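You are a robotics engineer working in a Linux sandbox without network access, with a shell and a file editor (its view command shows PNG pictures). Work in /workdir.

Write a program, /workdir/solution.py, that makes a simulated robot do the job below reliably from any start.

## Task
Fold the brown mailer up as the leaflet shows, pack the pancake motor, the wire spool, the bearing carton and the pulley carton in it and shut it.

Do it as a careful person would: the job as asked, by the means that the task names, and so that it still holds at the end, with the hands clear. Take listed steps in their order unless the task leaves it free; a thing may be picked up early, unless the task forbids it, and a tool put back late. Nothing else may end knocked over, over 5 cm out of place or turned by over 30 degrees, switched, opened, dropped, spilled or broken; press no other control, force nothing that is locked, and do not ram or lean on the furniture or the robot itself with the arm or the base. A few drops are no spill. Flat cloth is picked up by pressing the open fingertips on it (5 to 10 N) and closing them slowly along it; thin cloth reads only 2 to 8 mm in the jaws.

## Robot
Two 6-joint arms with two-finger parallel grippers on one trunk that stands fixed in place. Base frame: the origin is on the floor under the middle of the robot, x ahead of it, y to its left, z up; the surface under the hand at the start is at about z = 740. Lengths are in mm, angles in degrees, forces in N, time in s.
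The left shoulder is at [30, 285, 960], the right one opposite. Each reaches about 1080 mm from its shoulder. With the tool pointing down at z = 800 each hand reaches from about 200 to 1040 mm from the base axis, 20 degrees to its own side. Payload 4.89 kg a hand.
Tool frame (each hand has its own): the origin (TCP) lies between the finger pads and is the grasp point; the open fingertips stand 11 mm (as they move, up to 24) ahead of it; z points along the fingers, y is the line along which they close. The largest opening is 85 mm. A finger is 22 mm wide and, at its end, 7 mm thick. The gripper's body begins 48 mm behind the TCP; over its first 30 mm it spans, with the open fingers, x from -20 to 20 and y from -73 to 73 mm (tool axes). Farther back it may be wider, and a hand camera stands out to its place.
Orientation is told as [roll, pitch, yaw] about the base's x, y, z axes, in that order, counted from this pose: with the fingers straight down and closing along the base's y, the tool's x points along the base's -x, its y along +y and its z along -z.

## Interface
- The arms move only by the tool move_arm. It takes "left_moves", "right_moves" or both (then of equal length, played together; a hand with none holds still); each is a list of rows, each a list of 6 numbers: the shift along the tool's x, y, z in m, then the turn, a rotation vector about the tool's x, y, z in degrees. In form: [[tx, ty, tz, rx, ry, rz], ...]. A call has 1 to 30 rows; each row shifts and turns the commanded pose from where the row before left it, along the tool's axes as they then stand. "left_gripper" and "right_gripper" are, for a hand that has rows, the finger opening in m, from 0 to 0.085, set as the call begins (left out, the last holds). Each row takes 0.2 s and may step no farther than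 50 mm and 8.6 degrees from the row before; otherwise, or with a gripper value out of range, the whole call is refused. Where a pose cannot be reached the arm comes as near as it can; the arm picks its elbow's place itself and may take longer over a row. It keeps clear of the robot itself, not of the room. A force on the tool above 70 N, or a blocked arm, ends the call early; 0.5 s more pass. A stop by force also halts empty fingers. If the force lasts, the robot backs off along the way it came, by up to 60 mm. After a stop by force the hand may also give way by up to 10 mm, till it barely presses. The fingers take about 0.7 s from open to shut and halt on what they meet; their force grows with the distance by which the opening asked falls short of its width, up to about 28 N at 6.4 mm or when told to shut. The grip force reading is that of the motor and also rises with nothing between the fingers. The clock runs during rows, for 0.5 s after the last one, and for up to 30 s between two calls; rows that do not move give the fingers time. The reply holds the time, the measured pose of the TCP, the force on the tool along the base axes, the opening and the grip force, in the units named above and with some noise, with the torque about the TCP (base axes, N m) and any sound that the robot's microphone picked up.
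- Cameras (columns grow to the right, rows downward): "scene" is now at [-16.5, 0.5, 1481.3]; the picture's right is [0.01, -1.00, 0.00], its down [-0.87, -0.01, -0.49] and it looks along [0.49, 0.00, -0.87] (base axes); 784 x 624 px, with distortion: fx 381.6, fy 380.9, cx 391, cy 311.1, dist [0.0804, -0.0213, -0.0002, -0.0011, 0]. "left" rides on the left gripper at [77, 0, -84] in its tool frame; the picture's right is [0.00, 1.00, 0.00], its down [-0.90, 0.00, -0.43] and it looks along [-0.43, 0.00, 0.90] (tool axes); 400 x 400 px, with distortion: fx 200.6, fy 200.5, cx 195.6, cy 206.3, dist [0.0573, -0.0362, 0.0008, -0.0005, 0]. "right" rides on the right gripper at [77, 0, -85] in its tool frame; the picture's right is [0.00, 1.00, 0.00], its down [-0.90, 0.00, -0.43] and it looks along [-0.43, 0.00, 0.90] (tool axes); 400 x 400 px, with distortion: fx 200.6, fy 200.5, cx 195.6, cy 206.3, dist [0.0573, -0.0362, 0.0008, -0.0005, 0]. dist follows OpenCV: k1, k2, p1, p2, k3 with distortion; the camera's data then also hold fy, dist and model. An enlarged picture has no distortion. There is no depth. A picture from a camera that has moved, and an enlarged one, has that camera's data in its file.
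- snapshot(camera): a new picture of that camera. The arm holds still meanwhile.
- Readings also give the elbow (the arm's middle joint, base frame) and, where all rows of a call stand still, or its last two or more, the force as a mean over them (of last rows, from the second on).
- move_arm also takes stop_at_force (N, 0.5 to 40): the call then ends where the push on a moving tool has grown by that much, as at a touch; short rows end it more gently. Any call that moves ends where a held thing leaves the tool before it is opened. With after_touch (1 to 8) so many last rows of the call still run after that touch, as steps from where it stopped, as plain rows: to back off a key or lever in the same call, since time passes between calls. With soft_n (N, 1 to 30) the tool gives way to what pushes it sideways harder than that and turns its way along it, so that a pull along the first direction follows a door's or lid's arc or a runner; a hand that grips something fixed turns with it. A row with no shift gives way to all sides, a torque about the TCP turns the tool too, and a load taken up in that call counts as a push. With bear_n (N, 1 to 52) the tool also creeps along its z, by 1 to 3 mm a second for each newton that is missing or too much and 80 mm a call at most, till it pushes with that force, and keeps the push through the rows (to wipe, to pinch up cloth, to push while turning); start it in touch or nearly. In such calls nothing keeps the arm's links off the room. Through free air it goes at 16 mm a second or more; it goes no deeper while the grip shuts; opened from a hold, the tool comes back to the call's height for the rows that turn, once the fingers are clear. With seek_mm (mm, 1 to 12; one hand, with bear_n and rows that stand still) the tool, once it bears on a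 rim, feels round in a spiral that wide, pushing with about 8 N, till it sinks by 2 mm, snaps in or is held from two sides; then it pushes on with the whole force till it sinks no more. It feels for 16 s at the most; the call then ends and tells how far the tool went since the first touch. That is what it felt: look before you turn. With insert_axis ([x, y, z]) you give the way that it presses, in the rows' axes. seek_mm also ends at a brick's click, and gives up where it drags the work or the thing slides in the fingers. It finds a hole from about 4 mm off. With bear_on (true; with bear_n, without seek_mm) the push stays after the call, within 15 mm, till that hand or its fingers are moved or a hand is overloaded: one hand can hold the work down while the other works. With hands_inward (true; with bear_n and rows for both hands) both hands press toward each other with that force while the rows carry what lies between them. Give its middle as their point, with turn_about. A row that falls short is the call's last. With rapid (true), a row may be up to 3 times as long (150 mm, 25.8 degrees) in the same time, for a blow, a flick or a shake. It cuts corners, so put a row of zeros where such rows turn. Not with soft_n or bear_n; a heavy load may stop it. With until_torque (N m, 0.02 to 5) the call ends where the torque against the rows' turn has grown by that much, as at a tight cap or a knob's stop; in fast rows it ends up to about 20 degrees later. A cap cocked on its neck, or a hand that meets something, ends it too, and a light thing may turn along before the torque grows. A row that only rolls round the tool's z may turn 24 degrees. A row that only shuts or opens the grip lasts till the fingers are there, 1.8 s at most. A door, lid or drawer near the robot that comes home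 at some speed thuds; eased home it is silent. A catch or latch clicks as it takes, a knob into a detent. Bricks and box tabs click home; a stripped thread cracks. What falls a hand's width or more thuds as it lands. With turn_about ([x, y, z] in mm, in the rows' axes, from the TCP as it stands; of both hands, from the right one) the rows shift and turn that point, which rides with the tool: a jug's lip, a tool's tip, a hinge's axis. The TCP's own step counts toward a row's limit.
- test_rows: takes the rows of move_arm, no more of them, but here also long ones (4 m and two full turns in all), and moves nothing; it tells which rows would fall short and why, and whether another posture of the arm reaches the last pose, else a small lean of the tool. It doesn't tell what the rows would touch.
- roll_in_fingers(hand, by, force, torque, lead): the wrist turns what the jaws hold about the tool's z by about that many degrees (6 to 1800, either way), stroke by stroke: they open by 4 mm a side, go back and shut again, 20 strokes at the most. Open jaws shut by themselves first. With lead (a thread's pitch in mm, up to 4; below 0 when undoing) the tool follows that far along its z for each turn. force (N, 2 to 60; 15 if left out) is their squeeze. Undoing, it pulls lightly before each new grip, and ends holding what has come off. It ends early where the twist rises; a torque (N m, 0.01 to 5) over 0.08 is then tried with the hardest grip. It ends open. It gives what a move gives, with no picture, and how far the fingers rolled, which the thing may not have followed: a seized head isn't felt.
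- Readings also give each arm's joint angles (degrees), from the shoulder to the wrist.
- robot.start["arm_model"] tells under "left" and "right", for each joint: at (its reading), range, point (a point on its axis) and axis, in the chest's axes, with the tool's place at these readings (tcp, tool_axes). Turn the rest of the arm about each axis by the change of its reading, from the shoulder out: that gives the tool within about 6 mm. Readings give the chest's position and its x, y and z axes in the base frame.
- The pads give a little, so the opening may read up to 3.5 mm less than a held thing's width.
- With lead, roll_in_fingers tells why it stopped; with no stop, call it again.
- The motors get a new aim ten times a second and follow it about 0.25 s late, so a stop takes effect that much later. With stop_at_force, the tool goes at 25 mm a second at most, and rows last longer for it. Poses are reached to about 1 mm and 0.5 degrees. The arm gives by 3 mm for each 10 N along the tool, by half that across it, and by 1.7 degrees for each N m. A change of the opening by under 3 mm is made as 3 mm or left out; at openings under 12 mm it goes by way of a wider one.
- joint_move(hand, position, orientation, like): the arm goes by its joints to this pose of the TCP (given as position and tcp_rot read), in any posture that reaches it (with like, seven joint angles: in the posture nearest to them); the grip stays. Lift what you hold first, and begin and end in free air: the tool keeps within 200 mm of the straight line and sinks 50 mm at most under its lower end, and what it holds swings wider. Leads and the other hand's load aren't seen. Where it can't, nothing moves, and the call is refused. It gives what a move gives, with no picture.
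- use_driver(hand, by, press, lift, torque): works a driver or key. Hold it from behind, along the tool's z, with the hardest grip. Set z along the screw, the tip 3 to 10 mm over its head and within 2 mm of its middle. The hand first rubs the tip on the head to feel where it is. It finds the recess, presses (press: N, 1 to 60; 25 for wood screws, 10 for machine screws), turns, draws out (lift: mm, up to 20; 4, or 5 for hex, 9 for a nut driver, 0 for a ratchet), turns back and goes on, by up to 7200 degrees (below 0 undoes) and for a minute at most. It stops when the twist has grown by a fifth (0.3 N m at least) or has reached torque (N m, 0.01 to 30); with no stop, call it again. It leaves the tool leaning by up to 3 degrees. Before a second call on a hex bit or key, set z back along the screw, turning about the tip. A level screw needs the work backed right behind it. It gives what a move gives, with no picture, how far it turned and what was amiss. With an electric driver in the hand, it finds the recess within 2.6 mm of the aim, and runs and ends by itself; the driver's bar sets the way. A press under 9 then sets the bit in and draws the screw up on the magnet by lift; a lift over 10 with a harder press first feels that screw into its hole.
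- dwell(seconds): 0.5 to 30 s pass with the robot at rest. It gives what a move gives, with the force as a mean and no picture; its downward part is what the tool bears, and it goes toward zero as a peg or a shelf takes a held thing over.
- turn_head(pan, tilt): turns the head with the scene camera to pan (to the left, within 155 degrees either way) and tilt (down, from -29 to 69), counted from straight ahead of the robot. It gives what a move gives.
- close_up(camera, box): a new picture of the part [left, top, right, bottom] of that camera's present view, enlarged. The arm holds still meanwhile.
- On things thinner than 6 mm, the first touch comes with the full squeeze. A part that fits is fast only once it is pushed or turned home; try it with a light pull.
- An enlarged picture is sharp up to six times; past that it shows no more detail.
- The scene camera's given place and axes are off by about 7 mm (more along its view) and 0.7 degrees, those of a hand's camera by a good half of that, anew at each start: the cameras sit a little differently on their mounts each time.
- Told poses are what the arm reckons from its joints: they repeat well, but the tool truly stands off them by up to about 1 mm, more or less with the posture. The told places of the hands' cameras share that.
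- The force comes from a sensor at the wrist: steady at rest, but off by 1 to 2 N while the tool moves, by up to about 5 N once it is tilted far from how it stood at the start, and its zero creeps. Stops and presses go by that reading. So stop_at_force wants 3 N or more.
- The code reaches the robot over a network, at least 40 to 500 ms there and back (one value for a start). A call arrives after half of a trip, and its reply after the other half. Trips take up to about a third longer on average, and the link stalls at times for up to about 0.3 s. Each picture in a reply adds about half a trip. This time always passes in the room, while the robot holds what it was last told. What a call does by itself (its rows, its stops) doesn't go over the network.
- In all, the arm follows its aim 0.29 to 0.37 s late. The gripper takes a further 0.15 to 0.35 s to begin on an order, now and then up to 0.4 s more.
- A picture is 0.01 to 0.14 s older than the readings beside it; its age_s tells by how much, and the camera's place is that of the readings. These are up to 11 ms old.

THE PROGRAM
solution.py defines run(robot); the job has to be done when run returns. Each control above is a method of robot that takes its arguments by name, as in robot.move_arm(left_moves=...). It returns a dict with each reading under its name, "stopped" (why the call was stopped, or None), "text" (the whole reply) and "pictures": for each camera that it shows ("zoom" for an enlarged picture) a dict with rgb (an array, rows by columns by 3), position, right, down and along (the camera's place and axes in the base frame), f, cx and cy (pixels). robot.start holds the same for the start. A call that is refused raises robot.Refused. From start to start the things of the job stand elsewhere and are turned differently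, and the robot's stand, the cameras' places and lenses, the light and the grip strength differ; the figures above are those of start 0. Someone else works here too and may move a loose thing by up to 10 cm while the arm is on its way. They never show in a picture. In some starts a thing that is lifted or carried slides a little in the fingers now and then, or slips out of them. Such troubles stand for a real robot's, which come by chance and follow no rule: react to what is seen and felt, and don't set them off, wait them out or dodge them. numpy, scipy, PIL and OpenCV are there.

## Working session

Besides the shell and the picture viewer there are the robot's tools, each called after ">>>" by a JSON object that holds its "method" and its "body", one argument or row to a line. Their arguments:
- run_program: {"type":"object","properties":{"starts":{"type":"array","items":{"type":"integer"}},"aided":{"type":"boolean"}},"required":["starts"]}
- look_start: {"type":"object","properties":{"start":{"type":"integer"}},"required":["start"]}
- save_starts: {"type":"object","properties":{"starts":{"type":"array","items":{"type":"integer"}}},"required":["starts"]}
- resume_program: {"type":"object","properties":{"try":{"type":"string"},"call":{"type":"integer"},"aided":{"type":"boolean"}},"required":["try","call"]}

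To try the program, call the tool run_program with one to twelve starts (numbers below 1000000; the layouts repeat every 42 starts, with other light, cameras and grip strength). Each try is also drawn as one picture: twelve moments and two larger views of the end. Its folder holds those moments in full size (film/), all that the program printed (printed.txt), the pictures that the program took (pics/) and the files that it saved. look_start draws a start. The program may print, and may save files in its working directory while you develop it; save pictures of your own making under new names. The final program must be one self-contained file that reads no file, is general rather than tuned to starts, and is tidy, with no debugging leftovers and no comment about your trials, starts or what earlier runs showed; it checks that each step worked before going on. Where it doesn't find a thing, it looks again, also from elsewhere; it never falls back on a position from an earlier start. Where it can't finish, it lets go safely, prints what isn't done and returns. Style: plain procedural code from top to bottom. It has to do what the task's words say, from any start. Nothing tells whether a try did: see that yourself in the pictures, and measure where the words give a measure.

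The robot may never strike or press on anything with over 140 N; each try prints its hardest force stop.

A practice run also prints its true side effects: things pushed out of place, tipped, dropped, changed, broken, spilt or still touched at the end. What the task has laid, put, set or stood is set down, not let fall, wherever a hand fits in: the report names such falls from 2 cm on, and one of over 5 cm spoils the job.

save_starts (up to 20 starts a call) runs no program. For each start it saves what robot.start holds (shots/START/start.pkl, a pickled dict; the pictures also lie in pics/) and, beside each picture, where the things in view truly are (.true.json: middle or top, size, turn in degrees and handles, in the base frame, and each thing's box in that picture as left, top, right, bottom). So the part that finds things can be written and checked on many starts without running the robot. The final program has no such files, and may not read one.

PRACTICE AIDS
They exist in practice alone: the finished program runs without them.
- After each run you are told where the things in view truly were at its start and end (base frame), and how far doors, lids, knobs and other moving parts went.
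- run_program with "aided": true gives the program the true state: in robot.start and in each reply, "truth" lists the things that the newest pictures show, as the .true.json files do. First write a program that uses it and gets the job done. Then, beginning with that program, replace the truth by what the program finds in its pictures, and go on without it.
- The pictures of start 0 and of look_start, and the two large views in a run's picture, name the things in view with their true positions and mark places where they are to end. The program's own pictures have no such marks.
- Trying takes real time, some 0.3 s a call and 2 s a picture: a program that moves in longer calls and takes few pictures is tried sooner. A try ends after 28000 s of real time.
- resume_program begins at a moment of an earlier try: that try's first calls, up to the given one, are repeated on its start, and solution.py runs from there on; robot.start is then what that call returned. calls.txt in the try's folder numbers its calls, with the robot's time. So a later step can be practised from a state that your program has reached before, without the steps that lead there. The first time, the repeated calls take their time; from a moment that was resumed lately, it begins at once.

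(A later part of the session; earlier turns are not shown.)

```bash
cd /workdir && md5sum solution.py tmp/final_v3.py && cat m1.py
```

```text
9b289d3a38f6bdca865e00f95ee8f185  solution.py
9b289d3a38f6bdca865e00f95ee8f185  tmp/final_v3.py
"""Folds a roll-end tuck-top mailer with two arms, packs four spares in it and shuts it.

Places on the mailer are told in its own frame: u to the right, v toward the lid, w up from the table.
Directions in the plane are degrees from u. A pose is (x, y, z, heading of the camera's side, lean toward x,
lean toward y) in the base frame. Folded card springs back by two fifths, so every crease is bent well past
the angle that it is to keep.
"""
import re

import cv2
import numpy as np
from scipy.ndimage import map_coordinates
from scipy.spatial.transform import Rotation

L, R = HANDS = 'left', 'right'
SIDE = {L: -1, R: 1}
OTHER = {L: R, R: L}
TABLE = 740
PARK = {L: (440, 450, 970, -270, 0, 0), R: (430, -120, 970, -90, 0, 0)}
WORK_AREA = 350, 150, -90  # the middle of the area that is searched for the mailer
FLAT = 342, 190, -70  # where the flat mailer is in easy reach
NEAR, FAR = (305, 205, -90), (466, 205, -90)  # where it has room behind it, and in front of it
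MIDDLE = 420, 170, -90  # where both hands reach its lid
HELD = 116  # how far open the lid is held while its wings are folded
TRIES = 5
S = {}  # the robot, its last reply, the commanded poses and what is known of the mailer and the cameras


# ---------------------------------------------------------------- geometry

def vec(*x):
    return np.array(x, float)


def cs(deg):
    return vec(np.cos(np.radians(deg)), np.sin(np.radians(deg)))


def turned(axis, deg):
    c, s = cs(deg)
    x, y, z = axis
    return c * np.eye(3) + s * np.array([[0, -z, y], [z, 0, -x], [-y, x, 0]]) + (1 - c) * np.outer(axis, axis)


def rz(deg):
    return turned((0, 0, 1), deg)


def wrapped(deg, near, period=360):
    return near + (deg - near + period / 2) % period - period / 2


def attitude(pose):
    """The tool's axes at a pose, as columns."""
    return Rotation.from_rotvec([-pose[5], pose[4], 0], degrees=True).as_matrix() @ rz(pose[3]) @ np.diag([1., -1, -1])


def as_pose(position, axes, heading):
    """The pose with these tool axes whose heading lies nearest to the given one."""
    up = -axes[:, 2]
    lean = up[:2] / max(np.hypot(*up[:2]), 1e-9) * np.degrees(np.arccos(np.clip(up[2], -1, 1)))
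    x = Rotation.from_rotvec([lean[1], -lean[0], 0], degrees=True).apply(axes[:, 0])
    return vec(*position, wrapped(np.degrees(np.arctan2(x[1], x[0])), heading), *lean)


def box_frame():
    return S['box']['x'], S['box']['y'], S['box']['yaw']


def note_frame(frame):
    S['box'].update(zip(('x', 'y', 'yaw'), frame))


def local(point):
    x, y, yaw = box_frame()
    return (point - vec(x, y, TABLE)) @ rz(yaw)


def at(point, cam, lean=(0, 0), spot=(0, 0, 24), tilt=0, frame=None):
    """The pose that puts a spot of the tool (by default the shut fingertips) at a point of the mailer's frame.

    cam: direction of the camera's side; lean: direction and angle; tilt: a further lean toward the robot.
    """
    x, y, yaw = frame or box_frame()
    axes = rz(yaw) @ turned((1, 0, 0), tilt) @ attitude((0, 0, 0, cam, *(cs(lean[0]) * lean[1])))
    return as_pose(vec(x, y, TABLE) + rz(yaw) @ vec(*point) - axes @ vec(*spot), axes, cam + yaw)


def moved(pose, shift):
    return pose + vec(*(rz(S['box']['yaw']) @ vec(*shift)), 0, 0, 0)


def tip(opening):
    """How far the fingertips stand ahead of the TCP."""
    return np.sqrt(57.5 ** 2 - (opening / 2 - 5.7) ** 2) - 33.2


def pad(cam, toward, opening, back=0):
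    """The end of the pad of the finger that stands in this direction from the tool's middle."""
    return 0, opening / 2 * np.sign(cs(cam - 90) @ cs(toward)), tip(opening) + back


def flank(cam, toward):
    """The outer edge of the shut fingertips in this direction."""
    return 0, 6.5 * np.sign(cs(cam - 90) @ cs(toward)), 24


def bulge(direction, cam, lean, tilt=0):
    """How far the shut fingertips stand out from their middle in a direction."""
    corners = np.array([(x, s * y, z) for x in (-11, 11) for s in (-1, 1) for y, z in ((6.5, 0), (13, -6))])
    return (corners @ attitude(at((0, 0, 0), cam, lean, tilt=tilt, frame=(0, 0, 0))).T @ direction).max()


def arc(crease, out, angle, radius, behind=0):
    """A point on a flap that has been raised from the table by an angle, or so far behind it."""
    c, s = cs(angle)
    return vec(*(vec(*crease) + cs(out) * (radius * c + behind * s)), 1.5 + radius * s - behind * c)


def on_lid(u, along, inside, opening):
    """A point of the lid, counted from its hinge, when it stands open by an angle."""
    c, s = cs(opening)
    return vec(u, 56.5 - along * c - inside * s, 59.5 + along * s - inside * c)


# ---------------------------------------------------------------- moving

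def measured(hand, heading):
    axes = Rotation.from_euler('xyz', S['reply'][hand + '_tcp_rot'], degrees=True).as_matrix() @ np.diag([-1., 1, -1])
    return as_pose(S['reply'][hand + '_position'], axes, heading)


def force(hand):
    return vec(*S['reply'][hand + '_contact_force']) @ rz(S['box']['yaw'])


def gap(hand):
    return S['reply'][hand + '_opening']


def loaded():
    """Whether the right hand still has the spare that it took."""
    return bool(S['load']) and abs(gap(R) - S['load']) < 3.5


def require(condition, trouble):
    if not condition:
        raise RuntimeError(trouble)


def row(a, b):
    axes = attitude(a)
    turn = Rotation.from_matrix(axes.T @ attitude(b)).as_rotvec(degrees=True)
    return np.r_[axes.T @ (b[:3] - a[:3]) / 1000, turn].tolist()


def go(paths, grip=None, step=45, wait=0, gently=False):
    """Move hands through their poses together, in rows of at most `step` mm, then stand for `wait` rows.

    A gentle move may end early, at a touch.
    """
    grip = grip or {}
    paths = {h: np.atleast_2d(paths.get(h, S['cmd'][h])) for h in HANDS if h in paths or h in grip}
    plan = [dict(S['cmd'])]
    for i in range(max(map(len, paths.values()))):
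        start = plan[-1]
        ways = {h: path[min(i, len(path) - 1)] - start[h] for h, path in paths.items()}
        rows = max(max(np.linalg.norm(w[:3]) / step, np.linalg.norm(w[3:]) / 8.2, 1) for w in ways.values())
        rows = int(np.ceil(rows - 1e-6))
        plan += [{**start, **{h: start[h] + w * k / rows for h, w in ways.items()}} for k in range(1, rows + 1)]
    plan = plan[1:] + plan[-1:] * wait
    part, rest = [S['cmd']] + plan[:30], plan[30:]
    moves = {h + '_moves': [row(a[h], b[h]) for a, b in zip(part, part[1:])] for h in paths}
    moves.update({h + '_gripper': opening / 1000 for h, opening in grip.items()})
    if gently:
        moves['stop_at_force'] = 6
    reply = S['reply'] = S['robot'].move_arm(**moves)
    S['clicks'] += str(reply.get('heard')).count('click')
    S['cmd'] = dict(part[-1])
    for h in HANDS:
        if reply['stopped'] or h + ' hand out of reach' in reply['text']:
            S['cmd'][h] = measured(h, part[len(part) // 2][h][3])
    if reply['stopped'] and not gently:
        require('left the tool' in reply['text'], 'a hand met something')  # a flap that is let go is no mishap
        require(not S['load'] or loaded(), 'it slipped from the fingers')
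        for h in set(HANDS) - set(paths):  # a stop slackens the other arm too
            go({h: part[-1][h]}, step=5)
        reached = re.search(r'stopped in row (\d+)', reply['text'])
        rest = plan[min(int(reached[1]) if reached else 30, len(plan)) - 1:]
    if rest:
        go({h: [poses[h] for poses in rest] for h in paths}, grip)


def shift(hand, by, **options):
    go({hand: moved(S['cmd'][hand], by)}, **options)


def dwell(seconds):
    S['reply'] = S['robot'].dwell(seconds=seconds)


def park(*hands):
    go({h: moved(S['cmd'][h], (0, 0, max(0, TABLE + 175 - S['cmd'][h][2]))) for h in hands})
    go({h: PARK[h] for h in hands})


# ---------------------------------------------------------------- the mailer's shape

def mirrored(half):
    return half + [(-u, v) for u, v in half[::-1]]


def blank():
    """Each panel's parent, a point of its crease, its direction from the crease, and its outline when flat."""
    panels = {
        'base': (None, (0, 0), 0, mirrored([(93.3, -56.5), (93.3, 56.5)])),
        'front': ('base', (0, -56.5), -90, mirrored([(90, -114.5), (90, -56.5)])),
        'back': ('base', (0, 56.5), 90, mirrored([(90, 56.5), (90, 114.5)])),
        'lid': ('back', (0, 114.5), 90, mirrored([(82, 114.5), (82, 224)])),
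        'tuck': ('lid', (0, 224), 90, mirrored([(77, 224), (77, 256), (71.5, 269), (56, 275.6)])),
    }
    ear = [(90, 58), (138, 58), (142, 62), (142, 97.5), (117, 110.3), (90, 112.4)]
    wing = [(82, 117), (96, 121), (109, 130.5), (118, 142), (131, 163), (131, 199), (82, 217)]
    for side, su in SIDE.items():
        for name, parent, crease, outline in (
                ('front ear', 'front', 90, [(u, -v) for u, v in ear]),
                ('back ear', 'back', 90, ear),
                ('wing', 'lid', 82, wing),
                ('outer', 'base', 93.3, [(93.3, -57.5), (151.3, -57.5), (151.3, 57.5), (93.3, 57.5)]),
                ('top', side + ' outer', 151.3, [(151.3, -54), (158, -54), (158, 54), (151.3, 54)]),
                ('inner', side + ' top', 158, [(158, -54), (213.9, -50.7), (213.9, 50.7), (158, 54)])):
            panels[f'{side} {name}'] = parent, (su * crease, 0), 90 - 90 * su, [(su * u, v) for u, v in outline]
    return panels


def outline_samples():
    """Points along every panel's outline: their places, the direction of the edge, and the panel's number."""
    points, tangents, owners = [], [], []
    for number, (_, _, _, outline) in enumerate(PANELS.values()):
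        corners = np.array([(u, v, 0.) for u, v in outline])
        for a, b in zip(corners, np.roll(corners, -1, axis=0)):
            length = np.linalg.norm(b - a)
            count = max(1, int(length / 6))
            points += [a + (b - a) * (k + .5) / count for k in range(count)]
            tangents += [(b - a) / length] * count
            owners += [number] * count
    return np.array(points), np.array(tangents), np.array(owners)


PANELS = blank()
POINTS, TANGENTS, OWNERS = outline_samples()
FACES = POINTS - (0, 0, 1.5), POINTS + (0, 0, 1.5)


def placed(box, points, owners=OWNERS):
    """Where points of the flat blank lie in the base frame, given the box's place and crease angles."""
    turns, shifts = {None: rz(box['yaw'])}, {None: vec(box['x'], box['y'], TABLE + 1.5)}
    for name, (parent, crease, out, _) in PANELS.items():
        fold = turned(vec(*cs(out - 90), 0), box[name]) if box.get(name) else np.eye(3)
        turns[name] = turns[parent] @ fold
        shifts[name] = shifts[parent] + turns[parent] @ (vec(*crease, 0) - fold @ vec(*crease, 0))
    turns, shifts = (np.array([table[name] for name in PANELS]) for table in (turns, shifts))
    return np.einsum('nij,nj->ni', turns[owners], points) + shifts[owners]


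def expect(angles, spread=0):
    """Note the angles that creases should now have, and by how much they may differ."""
    S['box'].update(angles)
    S['spread'].update(dict.fromkeys(angles, spread))


# ---------------------------------------------------------------- seeing

def project(view, points):
    """The pixels of base-frame points; not a number for those far outside the picture."""
    x, y, z = (np.subtract(points, view['position']) @ view[axis] for axis in ('right', 'down', 'along'))
    z = np.where(z > np.hypot(x, y) / 1.7, z, np.nan)
    x, y = x / z, y / z
    k1, k2, p1, p2, k3 = view['dist']
    r2 = x * x + y * y
    gain = 1 + k1 * r2 + k2 * r2 ** 2 + k3 * r2 ** 3
    x, y = x * gain + 2 * p1 * x * y + p2 * (r2 + 2 * x * x), y * gain + p1 * (r2 + 2 * y * y) + 2 * p2 * x * y
    return np.stack([x * view['f'] + view['cx'], y * view['fy'] + view['cy']], axis=-1)


def unproject(view, pixels, height):
    """The (x, y) at which the rays of pixels pass a height."""
    lens = np.array([[view['f'], 0, view['cx']], [0, view['fy'], view['cy']], [0, 0, 1]])
    flat = cv2.undistortPoints(np.reshape(pixels, (-1, 1, 2)).astype(float), lens, np.array(view['dist']))[:, 0]
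    rays = flat @ [view['right'], view['down']] + view['along']
    return (view['position'] + rays * (height - view['position'][2]) / rays[:, 2:])[:, :2]


def corrected(view, fix):
    """The view with its camera shifted along, and turned about, its own axes."""
    axes = np.array([view['right'], view['down'], view['along']])
    right, down, along = Rotation.from_rotvec(fix[3:], degrees=True).as_matrix() @ axes
    return {**view, 'position': view['position'] + fix[:3] @ axes, 'right': right, 'down': down, 'along': along}


def analysed(view, camera):
    """The view with its colours told against those of the mat, which takes out the camera's colour cast."""
    rgb = view['rgb'].astype(np.float32)
    red, light, blue = cv2.split(cv2.GaussianBlur(rgb, (0, 0), 1) + 4)
    red, blue = np.log(red / light), np.log(blue / light)
    green = (red < -.08) & (red > -.45) & (blue < .03) & (light > 70) & (light < 245)
    if green.sum() > 2000:
        S['tint'][camera] = [np.median(channel[green]) for channel in (red, light, blue)]
    mat_red, mat_light, mat_blue = S['tint'].get(camera, (-.23, 165, -.09))
    red, light, blue = red - mat_red, light / mat_light, blue - mat_blue
    return {**corrected(view, S['fix'][camera]), 'red': red, 'blue': blue, 'light': light,
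            'mat': (red < .11) & (np.abs(blue) < .14) & (red - blue < .2) & (light > .29),
            'card': (red > .12) & (red - blue > .33) & (red - blue < 1),
            'coolness': cv2.GaussianBlur(rgb[..., 2] - rgb[..., 0] * np.exp(mat_blue - mat_red - .56), (0, 0), .7)}


def picture(camera):
    return analysed(S['robot'].snapshot(camera=camera)['pictures'][camera], camera)


def sample(image, pixels, order=0):
    pixels = np.nan_to_num(pixels, nan=-9)
    return map_coordinates(image.astype(np.float32), [pixels[..., 1], pixels[..., 0]], order=order)


def silhouette(view, box):
    body = np.zeros(view['mat'].shape, np.uint8)
    faces = np.array([project(view, placed(box, face)) for face in FACES])
    seen = np.isfinite(faces).all(axis=(0, 2))
    for number in np.unique(OWNERS[seen]):
        corners = faces[:, seen & (OWNERS == number)].reshape(-1, 2)
        cv2.fillConvexPoly(body, cv2.convexHull((corners * 8).astype(np.int32)), 1, shift=3)
    return body


def outline_matches(view, box, reach):
    """Points of the mailer's silhouette, each with the place near it where the picture passes from card to mat."""
    under, over, ahead = (project(view, placed(box, points)) for points in (*FACES, FACES[1] + TANGENTS))
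    seen = np.isfinite(under + over + ahead).all(axis=1)
    normals = (ahead - over)[:, ::-1] * (1, -1) / np.linalg.norm(ahead - over, axis=1, keepdims=True)
    for number in np.unique(OWNERS[seen]):
        own = seen & (OWNERS == number)
        normals[own] *= np.sign(np.sum((over[own] - over[own].mean(axis=0)) * normals[own], axis=1))[:, None]
    upper = np.sum((over - under) * normals, axis=1, keepdims=True) > 0
    points, pixels = np.where(upper, FACES[1], FACES[0]), np.where(upper, over, under)
    body = silhouette(view, box)
    free = seen & (sample(body, pixels + 2 * normals) + sample(body, pixels + 5 * normals) == 0)
    steps = np.arange(-reach - 4, reach + 4.1, .5)
    lines = pixels[:, None] + steps[:, None] * normals[:, None]
    cool, mat, card = sample(view['coolness'], lines, 1), sample(view['mat'], lines) > 0, sample(view['card'], lines) > 0
    rise, steps = cool[:, 9:-7] - cool[:, 7:-9], steps[8:-8]
    before, after = np.roll(rise, 1, axis=1), np.roll(rise, -1, axis=1)
    edges = mat[:, 14:-2] & (card[:, 3:-13] | card[:, :-16]) & (rise > 3) & (rise >= before) & (rise > after)
    edges[:, [0, -1]] = False
    best = np.arange(len(rise)), np.argmax(edges * rise * (1 - .5 * np.abs(steps) / reach), axis=1)
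    offsets = (steps + .25 * (after - before) / np.maximum(2 * rise - before - after, 1e-3))[best]
    found = free & edges[best]
    shown = free & (mat | card)[:, [0, -1]].all(axis=1)
    return points[found], OWNERS[found], (pixels + offsets[:, None] * normals)[found], normals[found], np.sum(shown | found)


def fit(views, box, spread, mount=0., reaches=(14, 8, 4, 2.5)):
    """Fit the box's entries named in `spread`, and the camera's mount, to the outline that the views show.

    Gives the box, the mount's correction and the share of the outline that lies where it should.
    """
    start = np.r_[[box[name] for name in spread], np.zeros(6 if mount else 0)]
    sigma = np.r_[list(spread.values()), mount * vec(1, 1, 1, .12, .12, .12)][:len(start)]

    def unpacked(x):
        return {**box, **dict(zip(spread, x))}, [corrected(view, x[-6:]) if mount else view for view in views]

    def misses(x):
        now, seen = unpacked(x)
        return np.nan_to_num(np.concatenate([np.sum((project(view, placed(now, points, owners)) - edge) * normals, axis=1)
                                             for view, (points, owners, edge, normals, _) in zip(seen, matches)]))

    x = start.copy()
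    for reach in reaches:
        now, seen = unpacked(x)
        matches = [outline_matches(view, now, reach) for view in seen]
        for _ in range(3):
            miss = misses(x)
            slopes = np.stack([(misses(x + step) - miss) * 100 for step in np.eye(len(x)) / 100], axis=1)
            weights = 1 / (1 + (miss * 4 / reach) ** 2)
            x -= np.linalg.solve(slopes.T * weights @ slopes + np.diag(sigma ** -2.),
                                 slopes.T @ (weights * miss) + (x - start) / sigma ** 2)
    return unpacked(x)[0], x[-6:], np.sum(np.abs(misses(x)) < 1.5) / max(sum(match[4] for match in matches), 40)


def search(view, box, reach=120, turn=40):
    """The place and turn near the box's at which it covers most card and least mat."""
    middles = np.array([POINTS[OWNERS == number].mean(axis=0) for number in range(len(PANELS))])[OWNERS]
    inside = (POINTS + (middles - POINTS) * np.resize((.15, .6), len(POINTS))[:, None])[::3]
    worth = cv2.GaussianBlur(view['card'] - 2 * view['mat'].astype(np.float32), (0, 0), 2)
    shifts = np.array([(dx, dy, 0) for dx in range(-reach, reach + 1, 8) for dy in range(-reach, reach + 1, 8)])
    yaws = box['yaw'] + np.arange(-turn, turn + 1, 5)
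    clouds = [placed({**box, 'yaw': yaw}, inside, OWNERS[::3]) for yaw in yaws]
    scores = np.array([sample(worth, project(view, cloud + shifts[:, None])).sum(axis=1) for cloud in clouds])
    i, j = np.unravel_index(scores.argmax(), scores.shape)
    return {**box, 'x': box['x'] + shifts[j, 0], 'y': box['y'] + shifts[j, 1], 'yaw': yaws[i]}


def likeliest(view, box, name, low, high):
    """The angle of a crease at which the mailer covers most card and least mat; in doubt, the expected one."""
    angles = np.r_[box[name], np.arange(low, high + 1, 4)]
    worth = view['card'].astype(int) - view['mat']
    scores = [np.sum(worth * silhouette(view, {**box, name: angle})) - 3 * abs(angle - box[name]) for angle in angles]
    return angles[np.argmax(scores)]


def match(view, doubts):
    """The box as a view shows it, and how well that fits. `doubts` gives ranges for creases that may have failed."""
    spread = {name: width for name, width in S['spread'].items() if width}
    results = []
    for wide in (False, True):
        box, _, quality = fit([view], search(view, S['box']) if wide else S['box'], spread)
        if doubts:
            for name, (low, high) in doubts.items():
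                box[name] = likeliest(view, box, name, low, high)
            box, _, quality = fit([view], box, spread)
        results.append((quality, box))
        if quality > .75:
            break
    return max(results, key=lambda result: result[0])


def look(hand, doubts=None):
    """Bring the mailer's place and angles up to date from a hand's camera; if need be, from higher up."""
    pose = S['cmd'][hand]
    for rise in (0, 60, 120):
        if rise:
            go({hand: moved(pose, (0, 0, rise))})
        quality, box = match(picture(hand), doubts)
        if quality > .55:
            S['box'] = box
            return
    raise RuntimeError('the mailer was not where it should be')


def verify(hand, least, trouble):
    """Look at the creases that this step was to fold and require that they stand at the least angle."""
    look(hand, S['doubts'])
    require(min(S['box'][name] for name in S['doubts']) > least, trouble)


def find_mailer():
    """Find the blank from the head, or else from a raised hand; then each hand views it from three sides.

    These views also show how each hand's camera sits on its mount.
    """
    for camera in ('scene', L):
        if camera == L:
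            go({L: at((0, 0, 300), -90), R: PARK[R]}, {L: 85}, wait=1)
        view = picture(camera)
        box, _, quality = fit([view], search(view, S['box'], 200, 55), {'x': 20, 'y': 20, 'yaw': 10}, reaches=(6, 3))
        if quality > .4:
            break
    require(quality > .4, 'the flat mailer was not seen')
    S['box'] = box
    for hand in HANDS:
        su, views, frame = SIDE[hand], [], (*at((0, 50, 0), 0)[:2], -90)
        for point, cam in (((-60 * su, -10, 150), -90 - 85 * su), ((0, 20, 200), -90), ((60 * su, -10, 150), -90 + 90 * su)):
            go({hand: at(point, cam, frame=frame)}, {hand: 85}, wait=1)
            views.append(picture(hand))
        box, fix, quality = fit(views, S['box'], {'x': 20, 'y': 20, 'yaw': 5}, 4., (24, 12, 6, 3, 2.5))
        require(quality > .75, 'the views of the mailer did not agree')
        S['box'], S['fix'][hand] = box, S['fix'][hand] + fix
        if hand == L:
            park(L)
```

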